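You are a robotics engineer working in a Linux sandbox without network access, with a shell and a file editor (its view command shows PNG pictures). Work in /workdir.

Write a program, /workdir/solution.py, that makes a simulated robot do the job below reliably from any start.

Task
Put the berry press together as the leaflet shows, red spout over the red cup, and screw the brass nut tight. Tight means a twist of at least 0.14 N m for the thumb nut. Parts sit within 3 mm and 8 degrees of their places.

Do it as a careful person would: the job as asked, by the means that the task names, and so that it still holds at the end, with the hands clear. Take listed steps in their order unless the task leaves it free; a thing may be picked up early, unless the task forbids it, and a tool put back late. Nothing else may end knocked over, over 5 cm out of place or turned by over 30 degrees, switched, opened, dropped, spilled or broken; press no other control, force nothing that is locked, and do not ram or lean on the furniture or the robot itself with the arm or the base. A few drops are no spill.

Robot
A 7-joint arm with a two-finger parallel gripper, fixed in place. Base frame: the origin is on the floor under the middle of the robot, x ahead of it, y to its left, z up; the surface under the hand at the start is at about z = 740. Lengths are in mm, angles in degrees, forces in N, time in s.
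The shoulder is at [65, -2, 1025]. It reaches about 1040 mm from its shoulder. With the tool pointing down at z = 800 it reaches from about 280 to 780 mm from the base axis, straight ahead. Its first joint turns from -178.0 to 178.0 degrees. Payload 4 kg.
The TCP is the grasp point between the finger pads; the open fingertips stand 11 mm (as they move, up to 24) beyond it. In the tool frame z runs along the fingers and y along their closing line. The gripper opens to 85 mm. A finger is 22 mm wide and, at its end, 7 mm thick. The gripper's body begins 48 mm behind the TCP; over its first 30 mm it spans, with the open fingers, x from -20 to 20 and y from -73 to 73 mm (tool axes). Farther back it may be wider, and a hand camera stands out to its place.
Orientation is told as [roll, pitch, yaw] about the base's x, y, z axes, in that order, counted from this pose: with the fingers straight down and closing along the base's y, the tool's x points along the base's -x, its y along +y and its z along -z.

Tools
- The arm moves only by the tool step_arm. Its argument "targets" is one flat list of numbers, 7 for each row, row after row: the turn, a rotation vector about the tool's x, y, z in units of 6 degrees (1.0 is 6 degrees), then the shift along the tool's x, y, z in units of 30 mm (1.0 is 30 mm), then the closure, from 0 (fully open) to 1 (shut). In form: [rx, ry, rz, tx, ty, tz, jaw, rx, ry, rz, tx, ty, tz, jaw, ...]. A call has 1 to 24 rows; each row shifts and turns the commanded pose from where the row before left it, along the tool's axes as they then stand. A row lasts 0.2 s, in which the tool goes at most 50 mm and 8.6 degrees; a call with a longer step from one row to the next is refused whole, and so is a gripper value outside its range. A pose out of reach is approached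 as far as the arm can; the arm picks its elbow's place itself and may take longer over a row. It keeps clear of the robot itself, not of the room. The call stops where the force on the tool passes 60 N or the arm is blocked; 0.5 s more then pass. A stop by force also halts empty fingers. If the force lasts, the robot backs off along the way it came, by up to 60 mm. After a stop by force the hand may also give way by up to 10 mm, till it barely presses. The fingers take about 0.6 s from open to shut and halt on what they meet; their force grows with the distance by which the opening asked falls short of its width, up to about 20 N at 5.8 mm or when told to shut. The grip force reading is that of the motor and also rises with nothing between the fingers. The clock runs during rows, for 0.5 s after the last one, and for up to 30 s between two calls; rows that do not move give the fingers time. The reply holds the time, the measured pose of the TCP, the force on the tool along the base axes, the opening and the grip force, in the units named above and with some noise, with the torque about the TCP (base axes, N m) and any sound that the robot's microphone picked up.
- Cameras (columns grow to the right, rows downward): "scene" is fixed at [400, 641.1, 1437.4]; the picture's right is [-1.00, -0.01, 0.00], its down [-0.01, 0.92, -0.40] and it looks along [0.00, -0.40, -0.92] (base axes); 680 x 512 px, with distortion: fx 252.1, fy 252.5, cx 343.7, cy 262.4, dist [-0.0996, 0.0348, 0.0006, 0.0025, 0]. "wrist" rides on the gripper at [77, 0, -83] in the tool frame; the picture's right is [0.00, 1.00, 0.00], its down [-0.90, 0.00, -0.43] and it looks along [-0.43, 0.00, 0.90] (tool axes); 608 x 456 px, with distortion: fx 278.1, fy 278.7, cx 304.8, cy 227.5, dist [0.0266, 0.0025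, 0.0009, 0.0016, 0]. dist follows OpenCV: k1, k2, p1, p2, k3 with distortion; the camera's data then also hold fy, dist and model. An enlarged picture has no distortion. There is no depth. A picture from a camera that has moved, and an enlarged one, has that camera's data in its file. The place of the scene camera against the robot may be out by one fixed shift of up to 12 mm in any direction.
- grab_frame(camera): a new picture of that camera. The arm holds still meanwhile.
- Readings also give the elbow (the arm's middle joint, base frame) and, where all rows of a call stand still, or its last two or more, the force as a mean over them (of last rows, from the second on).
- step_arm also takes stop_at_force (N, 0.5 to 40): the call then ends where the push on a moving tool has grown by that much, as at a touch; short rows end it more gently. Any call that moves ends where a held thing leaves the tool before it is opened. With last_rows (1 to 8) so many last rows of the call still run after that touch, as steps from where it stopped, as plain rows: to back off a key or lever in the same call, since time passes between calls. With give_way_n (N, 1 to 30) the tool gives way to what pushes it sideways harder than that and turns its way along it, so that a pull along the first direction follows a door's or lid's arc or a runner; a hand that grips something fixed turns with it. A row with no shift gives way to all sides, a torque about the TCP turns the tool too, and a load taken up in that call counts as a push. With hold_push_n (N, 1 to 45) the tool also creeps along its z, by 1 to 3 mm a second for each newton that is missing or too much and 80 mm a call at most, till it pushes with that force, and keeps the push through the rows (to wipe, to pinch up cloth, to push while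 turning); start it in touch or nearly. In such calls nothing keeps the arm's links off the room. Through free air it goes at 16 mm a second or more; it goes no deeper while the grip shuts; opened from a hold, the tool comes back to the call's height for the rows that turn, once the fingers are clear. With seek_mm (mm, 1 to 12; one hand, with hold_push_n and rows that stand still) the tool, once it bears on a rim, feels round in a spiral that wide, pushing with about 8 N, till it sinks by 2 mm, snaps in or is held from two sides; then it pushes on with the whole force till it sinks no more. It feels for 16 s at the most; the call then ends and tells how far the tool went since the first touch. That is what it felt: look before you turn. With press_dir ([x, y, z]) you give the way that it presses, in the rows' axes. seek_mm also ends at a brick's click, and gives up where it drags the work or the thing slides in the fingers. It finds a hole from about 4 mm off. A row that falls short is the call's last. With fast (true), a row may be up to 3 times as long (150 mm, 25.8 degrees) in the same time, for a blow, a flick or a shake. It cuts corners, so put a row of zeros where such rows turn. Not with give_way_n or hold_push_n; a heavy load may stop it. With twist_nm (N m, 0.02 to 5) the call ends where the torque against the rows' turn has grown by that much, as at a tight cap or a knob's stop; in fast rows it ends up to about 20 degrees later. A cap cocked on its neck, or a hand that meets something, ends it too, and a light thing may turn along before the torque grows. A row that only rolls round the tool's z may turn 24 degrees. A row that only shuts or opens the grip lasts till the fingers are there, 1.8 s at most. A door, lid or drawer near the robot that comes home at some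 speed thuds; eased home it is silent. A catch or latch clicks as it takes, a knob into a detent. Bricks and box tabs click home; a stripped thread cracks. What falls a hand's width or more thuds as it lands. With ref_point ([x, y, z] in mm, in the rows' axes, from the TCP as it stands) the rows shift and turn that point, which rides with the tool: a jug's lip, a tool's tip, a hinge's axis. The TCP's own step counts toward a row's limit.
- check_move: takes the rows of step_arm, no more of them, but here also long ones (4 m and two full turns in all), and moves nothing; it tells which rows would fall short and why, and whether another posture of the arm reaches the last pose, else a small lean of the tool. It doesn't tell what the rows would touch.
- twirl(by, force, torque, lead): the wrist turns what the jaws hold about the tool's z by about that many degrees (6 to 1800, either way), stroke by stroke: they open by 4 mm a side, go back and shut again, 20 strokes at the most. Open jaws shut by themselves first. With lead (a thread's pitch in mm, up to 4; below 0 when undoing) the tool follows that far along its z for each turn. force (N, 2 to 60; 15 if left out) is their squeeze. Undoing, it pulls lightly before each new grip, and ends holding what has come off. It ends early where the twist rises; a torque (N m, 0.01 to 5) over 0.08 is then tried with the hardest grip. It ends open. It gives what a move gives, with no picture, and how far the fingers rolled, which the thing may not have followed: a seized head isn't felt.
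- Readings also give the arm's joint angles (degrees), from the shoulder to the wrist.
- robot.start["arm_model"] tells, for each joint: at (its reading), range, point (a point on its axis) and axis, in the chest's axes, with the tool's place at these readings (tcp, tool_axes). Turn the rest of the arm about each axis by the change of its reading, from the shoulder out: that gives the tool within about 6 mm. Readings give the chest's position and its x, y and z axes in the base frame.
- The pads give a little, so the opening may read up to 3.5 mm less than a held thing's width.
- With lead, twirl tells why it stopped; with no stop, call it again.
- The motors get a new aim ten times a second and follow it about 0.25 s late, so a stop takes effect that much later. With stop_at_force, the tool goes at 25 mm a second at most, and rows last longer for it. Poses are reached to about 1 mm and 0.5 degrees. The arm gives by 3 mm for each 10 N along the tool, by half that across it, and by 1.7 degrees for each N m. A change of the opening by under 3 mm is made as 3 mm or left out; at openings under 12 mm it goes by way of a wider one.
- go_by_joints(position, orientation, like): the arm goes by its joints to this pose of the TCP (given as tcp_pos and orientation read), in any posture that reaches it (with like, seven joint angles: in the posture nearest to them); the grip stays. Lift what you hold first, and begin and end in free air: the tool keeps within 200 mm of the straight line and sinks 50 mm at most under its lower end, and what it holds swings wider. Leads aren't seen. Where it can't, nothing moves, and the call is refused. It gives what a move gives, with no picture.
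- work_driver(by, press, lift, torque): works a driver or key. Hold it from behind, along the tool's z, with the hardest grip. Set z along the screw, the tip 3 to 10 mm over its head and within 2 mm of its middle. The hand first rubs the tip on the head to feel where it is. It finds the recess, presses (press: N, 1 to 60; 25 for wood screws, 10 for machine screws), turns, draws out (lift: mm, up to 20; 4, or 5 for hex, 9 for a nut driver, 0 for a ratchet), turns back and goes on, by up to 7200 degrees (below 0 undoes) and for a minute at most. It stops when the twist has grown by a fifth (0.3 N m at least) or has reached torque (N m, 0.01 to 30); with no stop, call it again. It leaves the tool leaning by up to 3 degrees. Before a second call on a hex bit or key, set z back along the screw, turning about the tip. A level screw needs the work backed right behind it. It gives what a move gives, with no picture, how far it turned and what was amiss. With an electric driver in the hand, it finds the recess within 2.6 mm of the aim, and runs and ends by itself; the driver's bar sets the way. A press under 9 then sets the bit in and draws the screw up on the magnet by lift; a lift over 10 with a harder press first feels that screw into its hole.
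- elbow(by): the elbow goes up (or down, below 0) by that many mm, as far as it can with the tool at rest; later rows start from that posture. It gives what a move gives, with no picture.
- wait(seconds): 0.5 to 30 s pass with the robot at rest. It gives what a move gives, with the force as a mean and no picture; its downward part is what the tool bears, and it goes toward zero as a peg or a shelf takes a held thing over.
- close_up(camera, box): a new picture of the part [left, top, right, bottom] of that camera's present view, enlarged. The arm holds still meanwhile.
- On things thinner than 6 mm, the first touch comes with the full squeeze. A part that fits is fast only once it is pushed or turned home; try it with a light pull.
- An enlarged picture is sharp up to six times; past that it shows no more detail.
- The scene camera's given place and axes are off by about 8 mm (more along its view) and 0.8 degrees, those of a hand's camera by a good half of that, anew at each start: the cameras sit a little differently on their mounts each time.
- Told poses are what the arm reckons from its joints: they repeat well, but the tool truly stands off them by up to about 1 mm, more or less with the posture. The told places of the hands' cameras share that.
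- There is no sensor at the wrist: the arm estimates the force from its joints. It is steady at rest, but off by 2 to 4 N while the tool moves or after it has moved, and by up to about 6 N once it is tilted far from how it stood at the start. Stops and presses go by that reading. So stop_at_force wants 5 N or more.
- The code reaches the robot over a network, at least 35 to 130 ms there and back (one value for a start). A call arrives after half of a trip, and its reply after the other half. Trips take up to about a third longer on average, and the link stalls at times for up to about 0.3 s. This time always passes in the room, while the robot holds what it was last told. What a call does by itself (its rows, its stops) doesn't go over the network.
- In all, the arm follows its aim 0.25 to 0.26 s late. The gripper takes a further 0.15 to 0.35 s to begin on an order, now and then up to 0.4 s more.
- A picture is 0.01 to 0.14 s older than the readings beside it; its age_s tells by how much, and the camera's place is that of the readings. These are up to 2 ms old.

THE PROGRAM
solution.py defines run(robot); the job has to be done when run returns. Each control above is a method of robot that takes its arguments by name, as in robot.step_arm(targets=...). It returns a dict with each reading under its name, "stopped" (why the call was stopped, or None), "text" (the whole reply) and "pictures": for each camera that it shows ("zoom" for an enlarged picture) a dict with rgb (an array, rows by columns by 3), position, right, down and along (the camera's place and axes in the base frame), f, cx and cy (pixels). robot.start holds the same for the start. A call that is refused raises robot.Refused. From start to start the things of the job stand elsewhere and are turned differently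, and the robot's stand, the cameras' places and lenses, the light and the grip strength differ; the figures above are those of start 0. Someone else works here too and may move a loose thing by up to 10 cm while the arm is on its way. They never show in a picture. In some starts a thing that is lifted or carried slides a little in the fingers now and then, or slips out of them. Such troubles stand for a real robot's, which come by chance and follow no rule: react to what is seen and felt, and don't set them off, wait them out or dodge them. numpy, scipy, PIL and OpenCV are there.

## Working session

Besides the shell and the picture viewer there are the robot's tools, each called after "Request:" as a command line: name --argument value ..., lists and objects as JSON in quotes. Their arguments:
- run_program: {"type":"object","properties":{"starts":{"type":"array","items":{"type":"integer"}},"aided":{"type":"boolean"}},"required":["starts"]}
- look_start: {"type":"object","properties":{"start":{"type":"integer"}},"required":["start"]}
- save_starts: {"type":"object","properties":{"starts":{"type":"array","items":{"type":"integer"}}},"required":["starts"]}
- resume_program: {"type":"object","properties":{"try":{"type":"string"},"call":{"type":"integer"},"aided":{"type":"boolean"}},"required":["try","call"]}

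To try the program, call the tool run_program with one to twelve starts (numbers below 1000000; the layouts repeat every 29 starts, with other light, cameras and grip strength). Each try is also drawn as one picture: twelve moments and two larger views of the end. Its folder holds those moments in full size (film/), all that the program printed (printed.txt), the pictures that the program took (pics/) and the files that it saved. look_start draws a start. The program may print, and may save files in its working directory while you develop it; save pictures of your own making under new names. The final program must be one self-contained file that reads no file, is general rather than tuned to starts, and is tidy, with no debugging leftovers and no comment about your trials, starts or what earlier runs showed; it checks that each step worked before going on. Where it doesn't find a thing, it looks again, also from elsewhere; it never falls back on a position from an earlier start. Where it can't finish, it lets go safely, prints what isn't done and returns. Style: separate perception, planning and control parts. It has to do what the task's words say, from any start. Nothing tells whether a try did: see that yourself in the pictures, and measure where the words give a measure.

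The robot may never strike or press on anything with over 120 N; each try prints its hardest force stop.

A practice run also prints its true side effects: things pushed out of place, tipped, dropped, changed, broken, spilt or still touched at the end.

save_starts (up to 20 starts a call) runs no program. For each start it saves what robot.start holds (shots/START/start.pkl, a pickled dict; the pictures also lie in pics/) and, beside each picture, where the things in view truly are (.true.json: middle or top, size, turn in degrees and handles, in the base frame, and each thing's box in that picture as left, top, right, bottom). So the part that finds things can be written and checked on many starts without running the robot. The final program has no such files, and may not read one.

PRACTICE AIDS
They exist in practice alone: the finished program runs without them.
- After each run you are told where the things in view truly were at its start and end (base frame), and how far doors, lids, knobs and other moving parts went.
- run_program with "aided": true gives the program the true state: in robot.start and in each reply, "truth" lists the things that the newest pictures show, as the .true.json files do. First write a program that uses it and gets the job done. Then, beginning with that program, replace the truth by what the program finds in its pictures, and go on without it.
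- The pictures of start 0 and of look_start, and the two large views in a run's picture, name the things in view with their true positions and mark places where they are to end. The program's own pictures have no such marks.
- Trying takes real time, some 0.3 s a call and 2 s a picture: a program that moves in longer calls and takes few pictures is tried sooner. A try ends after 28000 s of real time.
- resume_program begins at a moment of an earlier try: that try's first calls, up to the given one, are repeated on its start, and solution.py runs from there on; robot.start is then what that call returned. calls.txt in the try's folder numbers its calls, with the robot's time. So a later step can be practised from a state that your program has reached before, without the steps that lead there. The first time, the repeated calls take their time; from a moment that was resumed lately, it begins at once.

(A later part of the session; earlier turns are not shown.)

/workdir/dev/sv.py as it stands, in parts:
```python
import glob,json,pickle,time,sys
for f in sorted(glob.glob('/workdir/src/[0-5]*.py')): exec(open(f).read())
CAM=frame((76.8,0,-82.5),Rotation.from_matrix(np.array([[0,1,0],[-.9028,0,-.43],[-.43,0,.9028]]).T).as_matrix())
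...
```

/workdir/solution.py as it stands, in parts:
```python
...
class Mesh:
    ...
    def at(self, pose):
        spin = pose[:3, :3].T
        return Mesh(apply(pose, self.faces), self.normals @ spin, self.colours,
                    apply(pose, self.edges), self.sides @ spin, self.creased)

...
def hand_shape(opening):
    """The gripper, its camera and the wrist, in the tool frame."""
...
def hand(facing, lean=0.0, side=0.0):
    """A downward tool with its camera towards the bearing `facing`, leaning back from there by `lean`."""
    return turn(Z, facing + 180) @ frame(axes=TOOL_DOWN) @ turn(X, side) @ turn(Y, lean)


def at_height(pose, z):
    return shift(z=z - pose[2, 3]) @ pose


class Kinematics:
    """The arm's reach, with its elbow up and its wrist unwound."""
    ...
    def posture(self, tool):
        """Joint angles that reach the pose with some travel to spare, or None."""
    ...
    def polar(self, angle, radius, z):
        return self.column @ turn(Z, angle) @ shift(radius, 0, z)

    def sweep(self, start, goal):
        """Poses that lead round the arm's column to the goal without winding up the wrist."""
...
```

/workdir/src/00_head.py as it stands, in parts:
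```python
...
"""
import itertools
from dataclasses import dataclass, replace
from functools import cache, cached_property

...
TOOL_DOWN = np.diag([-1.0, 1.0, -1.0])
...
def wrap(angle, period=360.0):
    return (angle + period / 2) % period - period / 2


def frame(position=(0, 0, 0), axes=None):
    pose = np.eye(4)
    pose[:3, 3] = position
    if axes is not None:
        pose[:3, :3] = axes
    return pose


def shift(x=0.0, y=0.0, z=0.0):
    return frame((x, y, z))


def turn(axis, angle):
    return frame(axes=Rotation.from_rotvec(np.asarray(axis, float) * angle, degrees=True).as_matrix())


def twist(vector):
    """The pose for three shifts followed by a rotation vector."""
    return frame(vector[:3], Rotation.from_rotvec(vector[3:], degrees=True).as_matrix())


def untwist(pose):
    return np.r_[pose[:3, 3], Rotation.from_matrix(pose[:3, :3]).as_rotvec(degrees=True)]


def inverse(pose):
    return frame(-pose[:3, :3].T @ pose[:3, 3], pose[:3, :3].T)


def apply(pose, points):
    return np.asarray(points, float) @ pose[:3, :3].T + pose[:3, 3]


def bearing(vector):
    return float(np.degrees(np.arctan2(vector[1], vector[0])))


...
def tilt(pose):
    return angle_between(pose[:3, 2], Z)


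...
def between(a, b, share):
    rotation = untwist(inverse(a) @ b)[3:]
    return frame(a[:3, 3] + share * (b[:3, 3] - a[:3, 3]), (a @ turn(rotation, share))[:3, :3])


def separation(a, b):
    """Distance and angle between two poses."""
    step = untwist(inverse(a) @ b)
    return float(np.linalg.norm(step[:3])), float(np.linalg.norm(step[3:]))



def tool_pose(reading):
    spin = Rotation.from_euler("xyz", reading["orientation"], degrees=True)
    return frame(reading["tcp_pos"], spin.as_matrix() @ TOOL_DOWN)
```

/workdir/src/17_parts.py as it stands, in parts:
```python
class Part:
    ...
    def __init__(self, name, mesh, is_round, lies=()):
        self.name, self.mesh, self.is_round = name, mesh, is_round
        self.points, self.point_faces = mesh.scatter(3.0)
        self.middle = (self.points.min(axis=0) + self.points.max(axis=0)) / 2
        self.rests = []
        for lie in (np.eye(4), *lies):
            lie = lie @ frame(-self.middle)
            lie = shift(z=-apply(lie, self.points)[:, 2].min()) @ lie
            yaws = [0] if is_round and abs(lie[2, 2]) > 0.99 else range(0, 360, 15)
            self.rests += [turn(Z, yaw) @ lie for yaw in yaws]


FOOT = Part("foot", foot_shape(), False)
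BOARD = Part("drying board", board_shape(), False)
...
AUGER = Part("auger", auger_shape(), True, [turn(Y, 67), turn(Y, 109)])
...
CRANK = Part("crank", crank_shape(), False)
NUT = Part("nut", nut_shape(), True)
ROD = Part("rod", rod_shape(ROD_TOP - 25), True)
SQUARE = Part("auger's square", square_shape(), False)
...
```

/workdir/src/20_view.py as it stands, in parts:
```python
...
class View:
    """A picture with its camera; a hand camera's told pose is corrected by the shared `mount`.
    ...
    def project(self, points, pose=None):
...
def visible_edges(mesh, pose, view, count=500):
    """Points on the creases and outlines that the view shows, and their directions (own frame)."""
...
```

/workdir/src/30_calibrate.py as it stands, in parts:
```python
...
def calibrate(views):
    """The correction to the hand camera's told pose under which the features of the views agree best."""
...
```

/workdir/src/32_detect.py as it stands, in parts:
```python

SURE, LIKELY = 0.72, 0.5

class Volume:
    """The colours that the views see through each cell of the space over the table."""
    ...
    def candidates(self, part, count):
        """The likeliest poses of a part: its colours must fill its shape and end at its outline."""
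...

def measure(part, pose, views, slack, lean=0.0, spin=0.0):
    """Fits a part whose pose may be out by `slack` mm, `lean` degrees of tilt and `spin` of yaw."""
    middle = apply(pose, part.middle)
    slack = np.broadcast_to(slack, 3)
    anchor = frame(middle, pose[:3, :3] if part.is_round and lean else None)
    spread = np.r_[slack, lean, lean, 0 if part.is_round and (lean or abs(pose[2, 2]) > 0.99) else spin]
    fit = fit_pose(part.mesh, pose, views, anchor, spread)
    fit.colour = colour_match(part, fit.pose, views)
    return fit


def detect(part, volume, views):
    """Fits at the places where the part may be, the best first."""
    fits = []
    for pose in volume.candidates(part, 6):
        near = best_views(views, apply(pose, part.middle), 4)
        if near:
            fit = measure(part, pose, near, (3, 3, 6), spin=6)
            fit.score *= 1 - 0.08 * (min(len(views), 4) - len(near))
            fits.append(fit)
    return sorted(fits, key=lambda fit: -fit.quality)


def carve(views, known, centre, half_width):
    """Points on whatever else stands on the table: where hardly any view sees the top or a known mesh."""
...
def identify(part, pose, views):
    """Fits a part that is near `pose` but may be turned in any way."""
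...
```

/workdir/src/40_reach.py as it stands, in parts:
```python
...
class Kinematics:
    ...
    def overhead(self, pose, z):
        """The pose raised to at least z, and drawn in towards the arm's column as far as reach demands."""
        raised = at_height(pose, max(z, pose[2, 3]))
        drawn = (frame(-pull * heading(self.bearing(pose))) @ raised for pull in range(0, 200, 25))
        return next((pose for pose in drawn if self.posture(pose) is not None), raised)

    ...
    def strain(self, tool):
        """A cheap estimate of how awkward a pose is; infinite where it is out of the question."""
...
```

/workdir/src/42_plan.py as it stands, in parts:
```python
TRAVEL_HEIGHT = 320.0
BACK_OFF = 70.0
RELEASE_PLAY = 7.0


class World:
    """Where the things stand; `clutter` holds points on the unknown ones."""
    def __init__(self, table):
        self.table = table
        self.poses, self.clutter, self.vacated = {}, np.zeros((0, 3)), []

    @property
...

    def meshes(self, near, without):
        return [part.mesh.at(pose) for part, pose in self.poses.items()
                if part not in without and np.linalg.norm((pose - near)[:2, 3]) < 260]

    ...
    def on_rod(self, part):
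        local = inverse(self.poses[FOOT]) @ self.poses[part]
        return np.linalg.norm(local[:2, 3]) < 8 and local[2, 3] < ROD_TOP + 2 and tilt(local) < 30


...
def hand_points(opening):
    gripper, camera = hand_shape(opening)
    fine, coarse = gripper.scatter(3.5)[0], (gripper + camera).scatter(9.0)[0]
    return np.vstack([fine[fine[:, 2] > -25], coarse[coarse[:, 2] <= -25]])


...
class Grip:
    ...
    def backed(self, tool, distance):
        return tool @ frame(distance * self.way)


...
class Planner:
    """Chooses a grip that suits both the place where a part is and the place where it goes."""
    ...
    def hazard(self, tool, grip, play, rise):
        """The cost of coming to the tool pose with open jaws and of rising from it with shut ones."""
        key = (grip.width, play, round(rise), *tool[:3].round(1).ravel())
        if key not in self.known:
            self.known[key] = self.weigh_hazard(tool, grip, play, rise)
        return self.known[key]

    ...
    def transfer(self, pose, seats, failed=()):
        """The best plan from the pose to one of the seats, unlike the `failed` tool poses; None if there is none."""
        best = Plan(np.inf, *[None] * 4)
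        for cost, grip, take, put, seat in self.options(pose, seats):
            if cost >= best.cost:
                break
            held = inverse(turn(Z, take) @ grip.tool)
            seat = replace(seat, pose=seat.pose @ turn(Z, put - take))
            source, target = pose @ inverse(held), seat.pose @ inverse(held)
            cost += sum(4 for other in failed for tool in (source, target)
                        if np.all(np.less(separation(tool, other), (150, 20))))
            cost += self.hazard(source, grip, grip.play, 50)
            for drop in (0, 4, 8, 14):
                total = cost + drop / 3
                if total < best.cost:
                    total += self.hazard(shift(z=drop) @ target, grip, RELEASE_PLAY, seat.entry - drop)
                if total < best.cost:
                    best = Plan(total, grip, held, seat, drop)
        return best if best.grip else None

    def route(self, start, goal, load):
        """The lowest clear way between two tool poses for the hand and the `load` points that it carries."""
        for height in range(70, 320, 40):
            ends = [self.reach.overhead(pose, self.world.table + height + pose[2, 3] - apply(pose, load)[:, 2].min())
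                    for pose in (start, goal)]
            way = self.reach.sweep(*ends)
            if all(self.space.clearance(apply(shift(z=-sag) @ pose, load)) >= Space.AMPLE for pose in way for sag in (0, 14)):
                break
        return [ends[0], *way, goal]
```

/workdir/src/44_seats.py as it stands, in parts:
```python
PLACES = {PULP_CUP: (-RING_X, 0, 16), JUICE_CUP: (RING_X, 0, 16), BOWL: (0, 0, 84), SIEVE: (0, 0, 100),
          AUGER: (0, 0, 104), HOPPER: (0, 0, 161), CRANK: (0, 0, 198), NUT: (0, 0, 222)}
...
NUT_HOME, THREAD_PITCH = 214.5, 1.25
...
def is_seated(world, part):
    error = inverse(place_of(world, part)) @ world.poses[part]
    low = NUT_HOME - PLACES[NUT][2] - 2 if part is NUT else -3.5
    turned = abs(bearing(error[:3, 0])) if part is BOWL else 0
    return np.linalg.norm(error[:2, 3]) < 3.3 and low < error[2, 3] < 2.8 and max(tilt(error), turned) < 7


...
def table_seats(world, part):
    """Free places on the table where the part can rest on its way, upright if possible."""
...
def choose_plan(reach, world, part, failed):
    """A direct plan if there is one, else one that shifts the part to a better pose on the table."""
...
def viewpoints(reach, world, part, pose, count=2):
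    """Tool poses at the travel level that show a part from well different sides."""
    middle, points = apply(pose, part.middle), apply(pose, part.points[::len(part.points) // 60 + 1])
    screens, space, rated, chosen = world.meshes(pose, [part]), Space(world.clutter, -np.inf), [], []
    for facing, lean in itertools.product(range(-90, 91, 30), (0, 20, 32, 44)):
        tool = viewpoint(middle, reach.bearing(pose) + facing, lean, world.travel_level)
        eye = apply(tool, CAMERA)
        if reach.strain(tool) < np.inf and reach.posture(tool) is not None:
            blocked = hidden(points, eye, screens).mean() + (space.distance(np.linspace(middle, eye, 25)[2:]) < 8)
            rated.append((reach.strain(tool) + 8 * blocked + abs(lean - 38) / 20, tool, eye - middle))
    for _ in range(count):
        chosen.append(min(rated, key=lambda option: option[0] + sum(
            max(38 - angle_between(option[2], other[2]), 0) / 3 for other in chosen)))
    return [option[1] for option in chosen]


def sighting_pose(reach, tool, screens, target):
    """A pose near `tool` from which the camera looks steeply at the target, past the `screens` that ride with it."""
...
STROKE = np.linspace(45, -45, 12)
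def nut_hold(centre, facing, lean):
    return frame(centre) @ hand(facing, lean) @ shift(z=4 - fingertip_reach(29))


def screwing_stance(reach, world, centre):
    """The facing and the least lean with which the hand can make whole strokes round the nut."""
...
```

```bash
cd /workdir && sed -i 's|total = cost + drop / 3|total = cost + drop / 1.5|' src/42_plan.py && cat > src/60_arm.py <<'EOF'


# ======================================================================================
# Control
# ======================================================================================

class Mishap(Exception):
    """A step went wrong in a way that another attempt may mend."""


class Arm:
    """Moves the tool and the jaws, keeping track of the commanded pose `aim`."""

    def __init__(self, robot):
        self.robot, self.reading = robot, robot.start
        self.reach = Kinematics(robot.start)
        self.aim = self.tool
        self.closure = 0.0

    @property
    def tool(self):
        return tool_pose(self.reading)

    @property
    def opening(self):
        return self.reading["grip_width"]

    def rows(self, poses, pace):
        """The rows that lead through the poses, `pace` mm at a time, each with the pose it ends at."""
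        steps, last = [], self.aim
        for pose in poses:
            distance, angle = separation(last, pose)
            count = int(max(distance / pace, angle / 8.4)) + 1
            legs = [between(last, pose, k / count) for k in range(count + 1)]
            for a, b in zip(legs, legs[1:]):
                step = untwist(inverse(a) @ b)
                steps.append((np.r_[step[3:] / 6, step[:3] / 30, self.closure].tolist(), b))
            last = pose
        return steps

    def follow(self, poses, pace=45.0, **options):
        """Goes through the poses; tells whether it came to the last one without a stop."""
        steps = self.rows(poses, pace)
        for first in range(0, len(steps), 24):
            rows, ends = zip(*steps[first:first + 24])
            self.reading = self.robot.step_arm(targets=sum(rows, []), **options)
            if self.reading["stopped"] or "out of reach" in self.reading["text"]:
                self.aim = self.tool
                return False
            self.aim = ends[-1]
        return True

    def go(self, poses, pace=45.0):
        """Goes through free air and comes to rest at the last pose."""
        if not self.follow([*poses, poses[-1], poses[-1]], pace):
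            raise Mishap(f"the arm stopped short: {self.reading['stopped'] or 'out of reach'}")

    def feel(self, goal, force=8.0):
        """Goes gently towards the goal; tells whether it got there. A true touch stops it twice at one place."""
        touch = None
        for _ in range(6):
            if self.follow([goal], 10, stop_at_force=force):
                return True
            if touch is not None and separation(touch, self.tool)[0] < 1.5:
                break
            touch = self.tool
        return False

    def jaws(self, opening):
        self.closure = float(np.clip(1 - opening / 85, 0, 1))
        self.reading = self.robot.step_arm(targets=[0.0] * 6 + [self.closure])

    def unwind(self, goal):
        """Goes by the joints, through free air, into the plain posture at the goal."""
        like = self.reach.posture(goal)
        angles = Rotation.from_matrix(goal[:3, :3] @ TOOL_DOWN).as_euler("xyz", degrees=True)
        self.reading = self.robot.go_by_joints(position=goal[:3, 3].tolist(), orientation=angles.tolist(), like=like.tolist())
        self.aim = self.tool

    def meets_twist(self, torque):
        """Turns what the jaws hold a little; tells whether it resisted with that torque."""
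        self.reading = self.robot.twirl(by=30, force=15, torque=torque, lead=THREAD_PITCH)
        self.aim = self.tool
        return "rose to the torque" in (self.reading["stopped"] or "")


class Eyes:
    """Takes pictures with the hand camera."""

    def __init__(self, arm):
        self.arm, self.mount = arm, np.eye(4)
        self.lens = View(arm.robot.start["pictures"]["wrist"], self.mount)
        self.camera = inverse(arm.tool) @ self.lens.told

    def look(self, points=None, screens=()):
        """The present view, enlarged round the points if there are any."""
        if points is None:
            self.arm.reading = self.arm.robot.grab_frame(camera="wrist")
        else:
            self.arm.reading = self.arm.robot.close_up(camera="wrist", box=self.box_round(points))
        picture = self.arm.reading["pictures"]["wrist" if points is None else "zoom"]
        return View(picture, self.mount, [hand_shape(min(self.arm.opening + 1, 85))[0].at(self.arm.tool), *screens])

    def box_round(self, points):
        size = self.lens.size
        pixels = np.clip(self.lens.project(points, self.arm.tool @ self.camera @ self.mount), 0, size)
        low, high = pixels.min(axis=0), pixels.max(axis=0)
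        half = size / 2 * np.clip(np.max((high - low + 24) / size), 1 / 6, 1)
        centre = np.clip((low + high) / 2, half, size - half)
        return np.r_[centre - half, centre + half].astype(int).tolist()
EOF
cat > src/70_scout.py <<'EOF'


# ======================================================================================
# The job
# ======================================================================================

class Scout:
    """Moves the camera about to find and measure things, and keeps the world up to date."""

    STATIONS = ((32, 690, 40, 18), (18, 600, -75, 35), (0, 700, 0, 14), (-18, 560, 75, 35),
                (-30, 640, -45, 15), (-33, 420, 15, 30), (0, 420, 0, 30), (33, 470, 0, 30))

    def __init__(self, arm, world):
        self.arm, self.reach, self.world, self.eyes = arm, arm.reach, world, Eyes(arm)
        self.sightings = {}

    def travel(self, goal):
        """Takes the empty hand up, round and down to the goal."""
        ends = [self.reach.overhead(pose, self.world.travel_level) for pose in (self.arm.aim, goal)]
        self.arm.go([ends[0], *self.reach.sweep(*ends), goal])

    def straighten(self):
        """Rises clear of everything and brings the arm into its plain posture."""
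        self.arm.follow([at_height(self.arm.aim, max(self.arm.aim[2, 3], self.world.travel_level + 30))])
        self.arm.unwind(self.reach.polar(self.reach.bearing(self.arm.tool), 480, self.world.travel_level + 30) @ hand(0, 25))

    def wide_views(self, stations):
        """A whole picture from each station, or from as near to it as the arm gets."""
        self.arm.jaws(85)
        for station in stations:
            with suppress(Mishap):
                self.travel(station)
            yield self.eyes.look()

    def find_foot(self):
        """A rough pose of the press's foot, from a pan across the table."""
        level, start, fits = self.world.travel_level + 30, self.reach.bearing(self.arm.tool), []
        stations = [self.reach.polar(np.clip(start + aside, -110, 110), 480, level) @ hand(0, 30) for aside in (0, -45, -90, 45, 90)]
        for view in self.wide_views(stations):
            centre = self.reach.polar(self.reach.bearing(view.pose), 650, self.world.table)[:3, 3]
            fits += detect(FOOT, Volume([view], centre, 420), [view], 2)
            if any(fit.quality > LIKELY for fit in fits):
                break
        if not fits:
            raise Mishap("the press's foot is nowhere to be seen")
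        return max(fits, key=lambda fit: fit.quality).pose

    def survey(self, foot):
        """Looks at the table round the foot from all sides and notes the loose parts and what else stands there."""
        middle, world = self.reach.bearing(foot), self.world
        views = list(self.wide_views(self.reach.polar(middle + aside, radius, world.travel_level + 5) @ hand(facing, lean)
                                     for aside, radius, facing, lean in self.STATIONS))
        if not world.poses:
            self.eyes.mount[:] = calibrate(views)
        centre = self.reach.polar(middle, self.reach.radius(foot) - 80, world.table)[:3, 3]
        volume = Volume(views, centre, 520)
        for part in (FOOT, BOARD, *PLACES):
            if part not in world.fitted:
                self.sightings[part] = fits = detect(part, volume, views, 6)
                if fits and (part is not BOARD or fits[0].quality > LIKELY):
                    world.note(part, fits[0].pose)
        world.poses.setdefault(FOOT, foot)
        clutter = carve(views, [part.mesh.at(pose) for part, pose in world.poses.items()], centre, 520)
        world.clutter = clutter[np.any(np.abs(apply(inverse(world.poses[FOOT]), clutter)[:, :2]) > (160, 90), axis=1)]

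    def close_view(self, part, pose, margin=6.0):
        outline = apply(pose, part.middle + (part.points - part.middle) * (1 + margin / part.radius))
        return self.eyes.look(outline, self.world.meshes(pose, part))

    def close_views(self, part, pose):
        """Two enlarged pictures from different sides of the place where a part is expected."""
        views = []
        for station in viewpoints(self.reach, self.world, part, pose):
            self.travel(station)
            views.append(self.close_view(part, pose, 15))
        return views

    def guesses(self, part):
        """Where the part may be: its last known pose, then what wider and wider searches turn up."""
        if part in self.world.poses:
            last = self.world.poses[part]
            yield last
            ground = at_height(last, self.world.table)
            views = list(self.wide_views(viewpoints(self.reach, self.world, part, ground, 3)))
            yield from [fit.pose for fit in detect(part, Volume(views, ground[:3, 3], 240), views, 4)[:2]]
        self.survey(self.world.poses[FOOT])
        yield from [fit.pose for fit in self.sightings[part][:3]]

    def locate(self, part):
        """Finds the part and measures its pose."""
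        self.world.fitted.discard(part)
        self.arm.jaws(85)
        for guess in self.guesses(part):
            fit = identify(part, guess, self.close_views(part, guess))
            if fit.quality > LIKELY:
                self.world.note(part, fit.pose)
                return
        raise Mishap(f"the {part.name} is nowhere to be seen")

    def locate_square(self):
        """Measures how the square end of the fitted auger is turned."""
        auger = self.world.poses[AUGER]
        views = self.close_views(SQUARE, auger)
        fits = [measure(SQUARE, auger @ turn(Z, yaw), views, 1.0, spin=6) for yaw in range(0, 90, 15)]
        self.world.poses[SQUARE] = max(fits, key=lambda fit: fit.score).pose
EOF
cat > src/80_job.py <<'EOF'


class Fitter:
    """Picks up one part and puts it into its seat."""

    NUDGES = ((0, 0, 0), (0, 0, 0), (1.2, 0, 3), (-1.2, 0, -3), (0, 1.2, 3), (0, -1.2, -3))

    def __init__(self, scout, part):
        self.scout, self.arm, self.reach, self.world, self.part = scout, scout.arm, scout.reach, scout.world, part
        self.plan, self.held, self.failed = None, None, []

    def fit(self):
        """Works on the part until the pictures show it in its place."""
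        trouble = "it wouldn't stay in its place"
        for _ in range(ATTEMPTS):
            try:
                self.scout.locate(self.part)
                if is_seated(self.world, self.part):
                    self.world.fitted.add(self.part)
                    return
                self.plan = choose_plan(self.reach, self.world, self.part, self.failed)
                if self.plan is None:
                    raise Mishap("there is no safe way to take hold of it")
                self.pick_up()
                self.put_down(self.carry(self.plan.seat), self.plan.drop)
            except Mishap as mishap:
                trouble = mishap
                self.recover()
        raise Mishap(f"the {self.part.name} could not be fitted: {trouble}")

    def pick_up(self):
        """Closes in on the part, looking on the way whether it is still there, and lifts it."""
        grip, pose = self.plan.grip, self.world.poses[self.part]
        self.failed.append(pose @ inverse(self.plan.held))
        self.arm.jaws(grip.width + 2 * grip.play)
        self.scout.travel(grip.backed(pose @ inverse(self.plan.held), BACK_OFF))
        for back in (BACK_OFF, 28):
            self.arm.go([grip.backed(pose @ inverse(self.plan.held), back)], 15)
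            fit = measure(self.part, pose, [self.scout.close_view(self.part, pose)], 1.5, spin=1.5)
            if fit.quality < DOUBTFUL or separation(fit.pose, pose)[0] > 4:
                self.failed.pop()
                self.arm.go([grip.backed(pose @ inverse(self.plan.held), BACK_OFF)], 15)
                raise Mishap("it is no longer where it was")
        if not self.arm.feel(pose @ inverse(self.plan.held), 9):
            self.arm.follow([grip.backed(self.arm.aim, BACK_OFF)], 10)
            raise Mishap("the hand met something on its way")
        self.arm.jaws(0)
        self.held = inverse(self.arm.tool) @ pose
        if abs(self.arm.opening - grip.width) > 6:
            self.let_go()
            raise Mishap("the jaws didn't close on it as planned")
        self.arm.go([shift(z=8 if self.world.on_rod(self.part) else 50) @ self.arm.aim], 8)
        self.watch()
        self.failed.pop()
        if pose[2, 3] < self.world.table + 5:
            self.world.vacated.append(apply(pose, self.part.middle))

    def watch(self):
        """Measures the part in the jaws and returns its pose."""
        pose = self.arm.tool @ self.held
        view = self.scout.close_view(self.part, pose, 10)
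        fit = follow_in_hand(self.part, self.arm.tool @ self.held, view, self.arm.tool[:3, 3])
        if fit.quality < DOUBTFUL:
            raise Mishap("it isn't in the jaws as it should be")
        self.held = inverse(self.arm.tool) @ fit.pose
        return fit.pose

    def hold_at(self, pose):
        """The tool's pose that puts the held part at this pose."""
        return pose @ inverse(self.held)

    def carry(self, seat):
        """Brings the part over its seat; returns the seat as it is seen from there."""
        over = shift(z=seat.entry) @ seat.pose
        if self.world.on_rod(self.part):
            start = self.arm.aim @ self.held
            self.arm.go([self.hold_at(between(start, over, k / 12)) for k in range(1, 13)])
            return seat
        load = np.vstack([apply(self.held, self.part.points), hand_points(self.plan.grip.width)])
        planner, goal = Planner(self.reach, self.world, self.part), shift(z=10) @ self.hold_at(over)
        landmark = SQUARE if self.part is CRANK else ROD
        pose = self.world.poses[SQUARE if self.part is CRANK else FOOT]
        screens = [hand_shape(self.arm.opening)[0], self.part.mesh.at(self.held)]
        station = sighting_pose(self.reach, goal, screens, apply(pose, landmark.middle)) if seat.entry > 15 and seat.gate > 5 else None
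        self.arm.go(planner.route(self.arm.aim, goal if station is None else station, load), 35)
        if station is not None:
            seat = replace(seat, pose=self.sight(landmark, pose) @ seat.pose)
        self.watch()
        self.arm.go([shift(z=10 + seat.entry) @ self.hold_at(seat.pose)], 20)
        return seat

    def sight(self, landmark, pose):
        """The small move of the seat that a close look at the rod's tip or the auger's square calls for."""
        screens = [self.part.mesh.at(self.arm.tool @ self.held)] + self.world.meshes(pose, self.part, FOOT, SQUARE)
        view = self.scout.eyes.look(apply(pose, landmark.points), [] if landmark is SQUARE else screens)
        fit = measure(landmark, pose, [view], (1.2, 1.2, 0), spin=1.5)
        if fit.score < DOUBTFUL or separation(fit.pose, pose)[0] > 3.5:
            return np.eye(4)
        return fit.pose @ inverse(pose)

    def put_down(self, seat, drop):
        """Lowers the part past the height at which it may catch, then into its seat, and lets go."""
        def lower(pose, height):
            self.arm.feel(self.hold_at(shift(z=height) @ pose))
            return self.watch()[2, 3] < pose[2, 3] + height + 2.5

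        lower(seat.pose, seat.entry)
        if seat.gate + 12 < seat.entry - 10:
            lower(seat.pose, seat.gate + 6)
        for x, y, yaw in self.NUDGES:
            if lower(seat.pose @ shift(x, y) @ turn(Z, yaw * (self.part is CRANK)), max(seat.gate - 8, drop)):
                break
            lower(seat.pose, min(seat.gate + 8, seat.entry))
        else:
            self.failed.append(self.arm.aim)
            raise Mishap("it catches on the way into its place")
        if seat.gate > drop + 40:
            lower(seat.pose, drop + 14)
        self.arm.feel(self.hold_at(shift(z=drop - 1) @ seat.pose))
        self.world.note(self.part, seat.pose)
        self.let_go()

    def let_go(self):
        grip = self.plan.grip
        self.held = None
        self.arm.jaws(grip.width + 2 * RELEASE_PLAY)
        self.arm.go([grip.backed(self.arm.aim, BACK_OFF)], 12)

    def recover(self):
        """Frees the hand after a mishap, setting down the part if it is still in the jaws."""
        with suppress(Mishap):
            if self.held is not None:
                self.world.note(self.part, self.arm.tool @ self.held)
                if self.arm.opening > self.plan.grip.width / 2 and not self.world.on_rod(self.part):
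                    self.set_aside()
                self.let_go()
        self.held = None
        self.scout.straighten()

    def set_aside(self):
        planner = Planner(self.reach, self.world, self.part)
        seat = planner.refuge(self.held, self.plan.grip, table_seats(self.world, self.part))
        if seat is not None:
            load = np.vstack([apply(self.held, self.part.points), hand_points(self.plan.grip.width)])
            self.arm.go(planner.route(self.arm.aim, shift(z=seat.entry) @ self.hold_at(seat.pose), load), 35)
            self.arm.feel(self.hold_at(seat.pose))
            self.world.note(self.part, seat.pose)


def tighten(scout):
    """Screws the nut down in quarter turns about the rod, then tries its twist."""
    arm, world = scout.arm, scout.world
    for torque in (0.22, 0.22, 0.2, 0.18, 0.16):
        nut = world.poses[NUT]
        centre, travel = apply(nut, (0, 0, 11.5)), (inverse(world.poses[FOOT]) @ nut)[2, 3] - NUT_HOME
        stance = screwing_stance(scout.reach, world, centre)
        if stance is None:
            raise Mishap("the hand can't turn the nut where the press stands")
        facing, lean = stance
        arm.jaws(29 + 2 * RELEASE_PLAY)
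        scout.travel(nut_hold(centre, facing, lean) @ shift(z=-BACK_OFF))
        arm.feel(nut_hold(centre, facing, lean))
        for stroke in range(max(int(4 * travel / THREAD_PITCH), 0) + 3):
            level = centre - Z * min(stroke * THREAD_PITCH / 4, max(travel, 0))
            arc = [nut_hold(level, facing + angle, lean) for angle in STROKE]
            arm.go(arc[::-1] if stroke else arc[5::-1])
            arm.jaws(0)
            arm.follow(arc[1:])
            arm.jaws(29 + 2 * RELEASE_PLAY)
        arm.go(arc[:5:-1])
        resists = arm.meets_twist(torque)
        arm.jaws(29 + 2 * RELEASE_PLAY)
        arm.go([arm.aim @ shift(z=-BACK_OFF)], 12)
        scout.locate(NUT)
        if resists and (inverse(world.poses[FOOT]) @ world.poses[NUT])[2, 3] < NUT_HOME + 1.5:
            return
    raise Mishap("the nut did not come tight")


def run(robot):
    arm, world = Arm(robot), World(740.0)
    scout = Scout(arm, world)
    try:
        scout.straighten()
        scout.survey(scout.find_foot())
        scout.locate(FOOT)
        world.table = world.poses[FOOT][2, 3]
        world.fitted.add(FOOT)
        for part in PLACES:
            if part is CRANK:
                scout.locate_square()
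            Fitter(scout, part).fit()
        tighten(scout)
        print("The press is put together and its nut is tight.")
    except (Mishap, robot.Refused) as trouble:
        missing = [part.name for part in PLACES if part not in world.fitted]
        print(f"Not done: {trouble}. Still to fit: {', '.join(missing) or 'nothing'}; the nut is not known to be tight.")
EOF
python - <<'EOF'
def sub(f,a,b):
    f='/workdir/src/'+f; s=open(f).read(); assert a in s,(f,a); open(f,'w').write(s.replace(a,b))
sub('00_head.py','import itertools\n','import itertools\nfrom contextlib import suppress\n')
sub('17_parts.py','        self.rests = []\n','        self.radius = np.linalg.norm(self.points - self.middle, axis=1).max()\n        self.rests = []\n')
sub('32_detect.py','SURE, LIKELY = 0.72, 0.5','SURE, LIKELY, DOUBTFUL = 0.72, 0.5, 0.35')
sub('32_detect.py','def detect(part, volume, views):','def detect(part, volume, views, count):')
sub('32_detect.py','volume.candidates(part, 6)','volume.candidates(part, count)')
sub('32_detect.py','def measure(part, pose, views, slack, lean=0.0, spin=0.0):','def measure(part, pose, views, slack, lean=0.0, spin=0.0, pivot=None):')
sub('32_detect.py','''    middle = apply(pose, part.middle)
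    slack = np.broadcast_to(slack, 3)
    anchor = frame(middle, pose''','''    slack = np.broadcast_to(slack, 3)
    anchor = frame(apply(pose, part.middle) if pivot is None else pivot, pose''')
open('/workdir/src/32_detect.py','a').write('''

def follow_in_hand(part, pose, view, pinch):
    """Fits a part that may have slid or swung about the point where it is pinched."""
    fit = measure(part, pose, [view], 1.5, lean=3, spin=3, pivot=pinch)
    if fit.quality < SURE:
        fit = max(fit, measure(part, pose, [view], 5, lean=10, spin=8, pivot=pinch), key=lambda fit: fit.quality)
    return fit
''')
sub('42_plan.py','BACK_OFF = 70.0\n','BACK_OFF = 70.0\nATTEMPTS = 7\n')
sub('42_plan.py','''        self.poses, self.clutter, self.vacated = {}, np.zeros((0, 3)), []
''','''        self.poses, self.fitted, self.clutter, self.vacated = {}, set(), np.zeros((0, 3)), []

    def note(self, part, pose):
        """Records a measured pose; no loose part reaches into the table."""
        sunk = 0 if part is FOOT else max(self.table - apply(pose, part.points)[:, 2].min(), 0)
        self.poses[part] = shift(z=sunk) @ pose
''')
sub('42_plan.py','def meshes(self, near, without):','def meshes(self, near, *without):')
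sub('44_seats.py','world.meshes(pose, [part])','world.meshes(pose, part)')
sub('42_plan.py','''    def route(self''','''    def refuge(self, held, grip, seats):
        """The best of the seats for a part that is already in the jaws, or None."""
        turned = [replace(seat, pose=seat.pose @ turn(Z, yaw)) for seat in seats
                  for yaw in (range(0, 360, 30) if self.part.is_round else [0])]
        turned.sort(key=lambda seat: seat.cost + self.reach.strain(seat.pose @ inverse(held)))
        return next((seat for seat in turned
                     if self.hazard(shift(z=4) @ seat.pose @ inverse(held), grip, RELEASE_PLAY, seat.entry) < 7), None)

    def route(self''')
EOF
cat > dev/trace.py <<'EOF'


# ---- development trace (not part of the final program) ----
import time as _time, json as _json, pickle as _pickle, traceback as _tb
_LOG=open('log.txt','w'); _S={'truth':{}, 'n':0,'arm':None}
_NAMES={'foot':'berry press foot','bowl':'press bowl','sieve':'cone sieve','crank':'berry press crank','nut':'thumb nut','rod':'berry press foot',"auger's square":'auger'}
def _log(*a):
    arm=_S['arm']; print(f"[{arm.reading['time'] if arm else 0:.0f}]",*a,file=_LOG,flush=True)
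def _f(v,k=1): return '('+' '.join(f'{x:.{k}f}' for x in np.ravel(v))+')'
def _draw(part,pose,views,tag):
    ims=[]
    for v in views:
        im=v.rgb[...,::-1].copy(); p,w=visible_edges(part.mesh,pose,v,400)
        if len(p):
            for u in v.project(apply(pose,p)).round().astype(int): im[u[1]:u[1]+2,u[0]:u[0]+2]=(255,0,255)
        ims.append(im)
    _S['n']+=1; cv2.imwrite(f"o{_S['n']:03d}_{part.name.split()[0][:5]}_{tag}.jpg",np.hstack(ims)); return _S['n']
def _report(tag,part,pose,fit,views):
    t=_S['truth'].get(_NAMES.get(part.name,part.name)); e=''
    if t and 'centre' in t:
        ref=apply(fit.pose,part.middle if part is not ROD and part is not SQUARE else (FOOT if part is ROD else AUGER).middle)
        e=f"err{_f(ref-np.array(t['centre']))} ttilt {t.get('tilt')} dyaw {wrap(bearing(fit.pose[:3,0])-t['yaw'],90 if part is SQUARE else 360):.1f}" 
    d=untwist(fit.pose@inverse(pose))[3:]
    _log(f"o{_draw(part,fit.pose,views,tag)} {tag} {part.name} s{fit.score:.2f} c{fit.colour:.2f} at{_f(fit.pose[:3,3])} tilt {tilt(fit.pose):.1f} moved{_f((fit.pose-pose)[:3,3])}{_f(d)}",e)
    _pickle.dump(dict(part=part.name,pose=pose,fit=fit.pose,views=[(v.index,v.tool,v.opening) for v in views],mount=views[0].mount,world={p.name:q for p,q in _S['world'].poses.items()},truth=t),open(f"o{_S['n']:03d}.pkl",'wb'))
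def _wrap_fit(name,callers):
    inner=globals()[name]
    def outer(part,pose,views,*a,**k):
        fit=inner(part,pose,views,*a,**k); caller=_tb.extract_stack(limit=2)[0].name
        if callers is None or caller in callers: _report(caller,part,pose,fit,views if isinstance(views,list) else [views])
        return fit
    globals()[name]=outer
_wrap_fit('identify',None); _wrap_fit('follow_in_hand',None); _wrap_fit('measure',('pick_up','sight','locate_square'))
def _after(cls,name,fn):
    inner=getattr(cls,name) if cls else globals()[name]
    def outer(*a,**k):
        r=inner(*a,**k); fn(r,*a,**k); return r
    if cls: setattr(cls,name,outer)
    else: globals()[name]=outer
def _looked(v,eyes,*a,**k):
    _S['pic']=_S.get('pic',0)+1; v.index,v.tool,v.opening=_S['pic'],eyes.arm.tool,eyes.arm.opening
    _S['truth'].update({t['name']:t for t in eyes.arm.reading.get('truth') or []})
def _followed(ok,arm,poses,*a,**k):
    r=arm.reading; d,an=separation(arm.tool,poses[-1])
    if not ok or d>2: _log('  follow',ok,k or '',f'off{_f((arm.tool-poses[-1])[:3,3])} {an:.1f}deg at',_f(r['tcp_pos'],0),'F',_f(r['ft_force']),'w',r['grip_width'],_f(r['joint angles'],0),'' if ok else (r['stopped'] or '')[:110],[l[:300] for l in r['text'].split('\n') if 'reach' in l or 'sound' in l or 'heard' in l])
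    elif 'sound' in r['text'] or 'heard' in r['text']: _log('  sound',[l[:200] for l in r['text'].split('\n') if 'sound' in l or 'heard' in l])
def _planned(p,reach,world,part,failed):
    f=lambda T:f"{wrap(bearing(T[:3,0])-reach.bearing(T)):.0f}/{180-tilt(T):.0f}"
    _log('PLAN',part.name,None if p is None else f"c{p.cost:.1f} {f(world.poses[part]@inverse(p.held))}>{f(p.seat.pose@inverse(p.held))} d{p.drop} S{p.seat.cost:.0f} play{p.grip.play} seat{_f(p.seat.pose[:3,3])}")
    _pickle.dump(({q.name:v for q,v in world.poses.items()},world.clutter,world.vacated),open(f"w{_S['n']:03d}.pkl",'wb'))
_after(Eyes,'look',_looked); _after(Arm,'follow',_followed); _after(None,'choose_plan',_planned)
_after(Arm,'__init__',lambda r,a,robot:_S.update(arm=a)); _after(World,'__init__',lambda r,w,*a:_S.update(world=w))
_after(Arm,'jaws',lambda r,a,o:_log('  shut',a.opening) if o==0 and _tb.extract_stack(limit=4)[1].name!='tighten' else None)
_after(Arm,'meets_twist',lambda r,a,t:_log('twist',t,r,a.reading.get('fingers rolled'),a.reading['stopped']))
_after(None,'calibrate',lambda r,v:_log('mount',_f(untwist(r),2)))
_after(None,'detect',lambda r,p,vol,v,*a:_log('detect',p.name,len(v),[f'{f.quality:.2f}{_f(f.pose[:2,3],0)}' for f in r[:3]]))
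def _mishap(self,*a):
    Exception.__init__(self,*a); _log('MISHAP',*a); _S.setdefault('mishaps',[]).append(str(a[0])[:40])
Mishap.__init__=_mishap
_run=run
def run(robot):
    try: _run(robot)
    except Exception: _log(_tb.format_exc()); print(_tb.format_exc()[-600:])
    print(_S.get('mishaps'),round(_time.process_time()))
EOF
cat > dev/build.sh <<'EOF'
#!/bin/bash
cd /workdir; cat src/*.py > solution.py; [ "$1" = final ] || cat dev/trace.py >> solution.py; python -c "exec(open('solution.py').read())" 
EOF
chmod +x dev/build.sh; mkdir -p /tmp/b && dev/build.sh; rm -f log.txt
```

```text
(no output)
```

Request:
run_program --starts '[1,7]' --aided true

```text
start 1: the program crashed; ended at 11 s after 5 calls; force stops 0; side effects: none; picture: runs/018_start1/film.png
truly, at the start (base frame, mm): berry press foot middle [477.0, 535.0, 854.0], turned -44.0 degrees; pulp cup middle [232.0, 539.0, 769.0], turned -141.0 degrees; juice cup middle [380.0, 417.0, 769.0], turned 91.0 degrees; press bowl middle [278.0, 785.0, 773.0], turned 53.0 degrees; cone sieve middle [167.0, 621.0, 774.0], turned 80.0 degrees; auger middle [480.0, 163.0, 794.0], turned 48.0 degrees; hopper middle [655.0, 371.0, 755.0], turned -143.0 degrees; berry press crank middle [313.0, 484.0, 762.0], turned 61.0 degrees; thumb nut middle [584.0, 300.0, 749.0], turned 130.0 degrees; drying board middle [520.0, 220.0, 763.0], turned -19.0 degrees
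truly, at the end (base frame, mm): berry press foot middle [477.0, 535.0, 854.0], turned -44.0 degrees; pulp cup middle [232.0, 539.0, 769.0], turned -141.0 degrees; juice cup middle [380.0, 417.0, 769.0], turned 91.0 degrees; press bowl middle [278.0, 785.0, 773.0], turned 53.0 degrees; cone sieve middle [167.0, 621.0, 774.0], turned 80.0 degrees; auger middle [480.0, 163.0, 794.0], turned 48.0 degrees; hopper middle [655.0, 371.0, 755.0], turned -143.0 degrees; berry press crank middle [313.0, 484.0, 762.0], turned 61.0 degrees; thumb nut middle [584.0, 300.0, 749.0], turned 130.0 degrees; drying board middle [520.0, 220.0, 763.0], turned -19.0 degrees
Traceback (most recent call last):
  File "solution.py", line 1628, in run
    try: _run(robot)
         ~~~~^^^^^^^
  File "solution.py", line 1554, in run
    scout.survey(scout.find_foot())
                 ~~~~~~~~~~~~~~~^^
  File "solution.py", line 1303, in find_foot
    for view in self.wide_views(stations):
                ~~~~~~~~~~~~~~~^^^^^^^^^^
  File "solution.py", line 1297, in wide_views
    yield self.eyes.look()
          ~~~~~~~~~~~~~~^^
  File "solution.py", line 1603, in outer
    r=inner(*a,**k); fn(r,*a,**k); return r
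  File "solution.py", line 1256, in look
    return View(picture, self.mount, [hand_shape(min(self.arm.opening + 1, 85))[0].at(self.arm.tool), *screens])
                                                     ^^^^^^^^^^^^^^^^
  File "solution.py", line 1180, in opening
    return self.reading["grip_width"]
           ~~~~~~~~~~~~^^^^^^^^^^^^^^
KeyError: 'grip_width'

During handling of the above exception, another exception occurred:

Traceback (most recent call last):
  File "solution.py", line 1629, in run
    except Exception: _log(_tb.format_exc()); print(_tb.format_exc()[-600:])
                      ~~~~^^^^^^^^^^^^^^^^^^
  File "solution.py", line 1574, in _log
    arm=_S['arm']; print(f"[{arm.reading['time'] if arm else 0:.0f}]",*a,file=_LOG,flush=True)
                             ~~~~~~~~~~~^^^^^^^^
KeyError: 'time'

start 7: the program crashed; ended at 11 s after 5 calls; force stops 0; side effects: none; picture: runs/018_start7/film.png
truly, at the start (base frame, mm): berry press foot middle [435.0, 513.0, 854.0], turned -45.0 degrees; pulp cup middle [163.0, 643.0, 769.0], turned -15.0 degrees; juice cup middle [359.0, 376.0, 769.0], turned 134.0 degrees; press bowl middle [260.0, 745.0, 773.0], turned 154.0 degrees; cone sieve middle [111.0, 503.0, 774.0], turned 102.0 degrees; auger middle [450.0, 168.0, 794.0], turned 146.0 degrees; hopper middle [586.0, 326.0, 755.0], turned -147.0 degrees; berry press crank middle [262.0, 475.0, 762.0], turned 173.0 degrees; thumb nut middle [609.0, 206.0, 749.0], turned -83.0 degrees; drying board middle [499.0, 210.0, 763.0], turned -40.0 degrees
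truly, at the end (base frame, mm): berry press foot middle [435.0, 513.0, 854.0], turned -45.0 degrees; pulp cup middle [163.0, 643.0, 769.0], turned -15.0 degrees; juice cup middle [359.0, 376.0, 769.0], turned 134.0 degrees; press bowl middle [260.0, 745.0, 773.0], turned 154.0 degrees; cone sieve middle [111.0, 503.0, 774.0], turned 102.0 degrees; auger middle [450.0, 168.0, 794.0], turned 146.0 degrees; hopper middle [586.0, 326.0, 755.0], turned -147.0 degrees; berry press crank middle [262.0, 475.0, 762.0], turned 173.0 degrees; thumb nut middle [609.0, 206.0, 749.0], turned -83.0 degrees; drying board middle [499.0, 210.0, 763.0], turned -40.0 degrees; leaflet middle [608.0, 618.0, 873.0], turned -46.0 degrees
Traceback (most recent call last):
  File "solution.py", line 1628, in run
    try: _run(robot)
         ~~~~^^^^^^^
  File "solution.py", line 1554, in run
    scout.survey(scout.find_foot())
                 ~~~~~~~~~~~~~~~^^
  File "solution.py", line 1303, in find_foot
    for view in self.wide_views(stations):
                ~~~~~~~~~~~~~~~^^^^^^^^^^
  File "solution.py", line 1297, in wide_views
    yield self.eyes.look()
          ~~~~~~~~~~~~~~^^
  File "solution.py", line 1603, in outer
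    r=inner(*a,**k); fn(r,*a,**k); return r
  File "solution.py", line 1256, in look
    return View(picture, self.mount, [hand_shape(min(self.arm.opening + 1, 85))[0].at(self.arm.tool), *screens])
                                                     ^^^^^^^^^^^^^^^^
  File "solution.py", line 1180, in opening
    return self.reading["grip_width"]
           ~~~~~~~~~~~~^^^^^^^^^^^^^^
KeyError: 'grip_width'

During handling of the above exception, another exception occurred:

Traceback (most recent call last):
  File "solution.py", line 1629, in run
    except Exception: _log(_tb.format_exc()); print(_tb.format_exc()[-600:])
                      ~~~~^^^^^^^^^^^^^^^^^^
  File "solution.py", line 1574, in _log
    arm=_S['arm']; print(f"[{arm.reading['time'] if arm else 0:.0f}]",*a,file=_LOG,flush=True)
                             ~~~~~~~~~~~^^^^^^^^
KeyError: 'time'
```

```bash
cd /workdir && f=$(ls runs/*/pics/*zoom*.json | head -1); cat $f; echo; python - <<'EOF'
def sub(f,a,b):
    f='/workdir/src/'+f; s=open(f).read(); assert a in s,(f,a); open(f,'w').write(s.replace(a,b))
sub('60_arm.py','''            self.arm.reading = self.arm.robot.grab_frame(camera="wrist")
        else:
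            self.arm.reading = self.arm.robot.close_up(camera="wrist", box=self.box_round(points))
        picture = self.arm.reading["pictures"]["wrist" if points is None else "zoom"]
''','''            picture = self.arm.robot.grab_frame(camera="wrist")["pictures"]["wrist"]
        else:
            picture = self.arm.robot.close_up(camera="wrist", box=self.box_round(points))["pictures"]["zoom"]
''')
sub('../dev/trace.py','''    _S['truth'].update({t['name']:t for t in eyes.arm.reading.get('truth') or []})
''','''    lag=separation(v.told,v.tool@eyes.camera)
    if lag[0]>0.4: _log('  crept',_f(lag))
''')
sub('../dev/trace.py','''def run(robot):
''','''class _Robot:
    def __init__(s,r): s.r=r
    def __getattr__(s,n):
        f=getattr(s.r,n)
        if n not in ('grab_frame','close_up'): return f
        def g(**k):
            r=f(**k); _S['truth'].update({t['name']:t for t in r.get('truth') or []}); return r
        return g
def run(robot):
    robot=_Robot(robot)
''')
EOF
dev/build.sh; rm -f log.txt; wc -l solution.py
```

```text
{"position": [400.0, 641.1, 1437.4], "right": [-1.0, -0.0077, 0.0], "down": [-0.007, 0.9171, -0.3986], "along": [0.0031, -0.3986, -0.9171], "f": 537.6, "cx": 568.8, "cy": -59.0, "age_s": 0.033}
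1639 solution.py
```

Request:
run_program --starts '[1,7]' --aided true

```text
start 1: the program ran to its end; ended at 1062 s after 384 calls; force stops 0; side effects: none; picture: runs/019_start1/film.png
truly, at the start (base frame, mm): berry press foot middle [477.0, 535.0, 854.0], turned -44.0 degrees; pulp cup middle [232.0, 539.0, 769.0], turned -141.0 degrees; juice cup middle [380.0, 417.0, 769.0], turned 91.0 degrees; press bowl middle [278.0, 785.0, 773.0], turned 53.0 degrees; cone sieve middle [167.0, 621.0, 774.0], turned 80.0 degrees; auger middle [480.0, 163.0, 794.0], turned 48.0 degrees; hopper middle [655.0, 371.0, 755.0], turned -143.0 degrees; berry press crank middle [313.0, 484.0, 762.0], turned 61.0 degrees; thumb nut middle [584.0, 300.0, 749.0], turned 130.0 degrees; drying board middle [520.0, 220.0, 763.0], turned -19.0 degrees
truly, at the end (base frame, mm): berry press foot middle [477.0, 535.0, 854.0], turned -44.0 degrees; pulp cup middle [232.0, 539.0, 769.0], turned -141.0 degrees; juice cup middle [380.0, 417.0, 769.0], turned 91.0 degrees; press bowl middle [278.0, 785.0, 773.0], turned 53.0 degrees; cone sieve middle [167.0, 621.0, 774.0], turned 80.0 degrees; auger middle [480.0, 163.0, 794.0], turned 48.0 degrees; hopper middle [655.0, 371.0, 755.0], turned -143.0 degrees; berry press crank middle [313.0, 484.0, 762.0], turned 61.0 degrees; thumb nut middle [584.0, 300.0, 749.0], turned 130.0 degrees; green hood middle [92.0, 785.0, 765.0], turned -45.0 degrees
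truly, parts that move: egg box lid turns from 0 (shut) to 150 (open) degrees: -0 at the start, -0 to -0 on the way, -0 at the end
Not done: the pulp cup could not be fitted: the pulp cup is nowhere to be seen. Still to fit: pulp cup, juice cup, bowl, sieve, auger, hopper, crank, nut; the nut is not known to be tight.
['the pulp cup is nowhere to be seen', 'the pulp cup is nowhere to be seen', 'the pulp cup is nowhere to be seen', 'the pulp cup is nowhere to be seen', 'the pulp cup is nowhere to be seen', 'the pulp cup is nowhere to be seen', 'the pulp cup is nowhere to be seen', 'the pulp cup could not be fitted: the pu'] 249

start 7: the program ran to its end; ended at 832 s after 435 calls; force stops 0; side effects: none; picture: runs/019_start7/film.png
truly, at the start (base frame, mm): berry press foot middle [435.0, 513.0, 854.0], turned -45.0 degrees; pulp cup middle [163.0, 643.0, 769.0], turned -15.0 degrees; juice cup middle [359.0, 376.0, 769.0], turned 134.0 degrees; press bowl middle [260.0, 745.0, 773.0], turned 154.0 degrees; cone sieve middle [111.0, 503.0, 774.0], turned 102.0 degrees; auger middle [450.0, 168.0, 794.0], turned 146.0 degrees; hopper middle [586.0, 326.0, 755.0], turned -147.0 degrees; berry press crank middle [262.0, 475.0, 762.0], turned 173.0 degrees; thumb nut middle [609.0, 206.0, 749.0], turned -83.0 degrees; drying board middle [499.0, 210.0, 763.0], turned -40.0 degrees
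truly, at the end (base frame, mm): berry press foot middle [424.0, 507.0, 854.0], turned -39.0 degrees; pulp cup middle [353.0, 562.0, 785.0], turned -70.0 degrees; juice cup middle [493.0, 451.0, 785.0], turned -160.0 degrees; press bowl middle [152.0, 607.0, 773.0], turned 45.0 degrees; cone sieve middle [109.0, 494.0, 774.0], turned 107.0 degrees; auger middle [450.0, 168.0, 794.0], turned 146.0 degrees; hopper middle [586.0, 326.0, 755.0], turned -147.0 degrees; berry press crank middle [262.0, 475.0, 762.0], turned 173.0 degrees; thumb nut middle [609.0, 206.0, 749.0], turned -83.0 degrees; egg box lid middle [665.0, -70.0, 814.0], turned to -0.0 degrees (shut 0.0, open 150.0); egg box middle [665.0, -71.0, 773.0], turned 145.0 degrees
truly, parts that move: egg box lid turns from 0 (shut) to 150 (open) degrees: -0 at the start, -0 to -0 on the way, -0 at the end
Not done: the bowl could not be fitted: the bowl is nowhere to be seen. Still to fit: bowl, sieve, auger, hopper, crank, nut; the nut is not known to be tight.
['it catches on the way into its place', 'it catches on the way into its place', 'the bowl is nowhere to be seen', 'the bowl is nowhere to be seen', 'the bowl could not be fitted: the bowl i'] 150
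```

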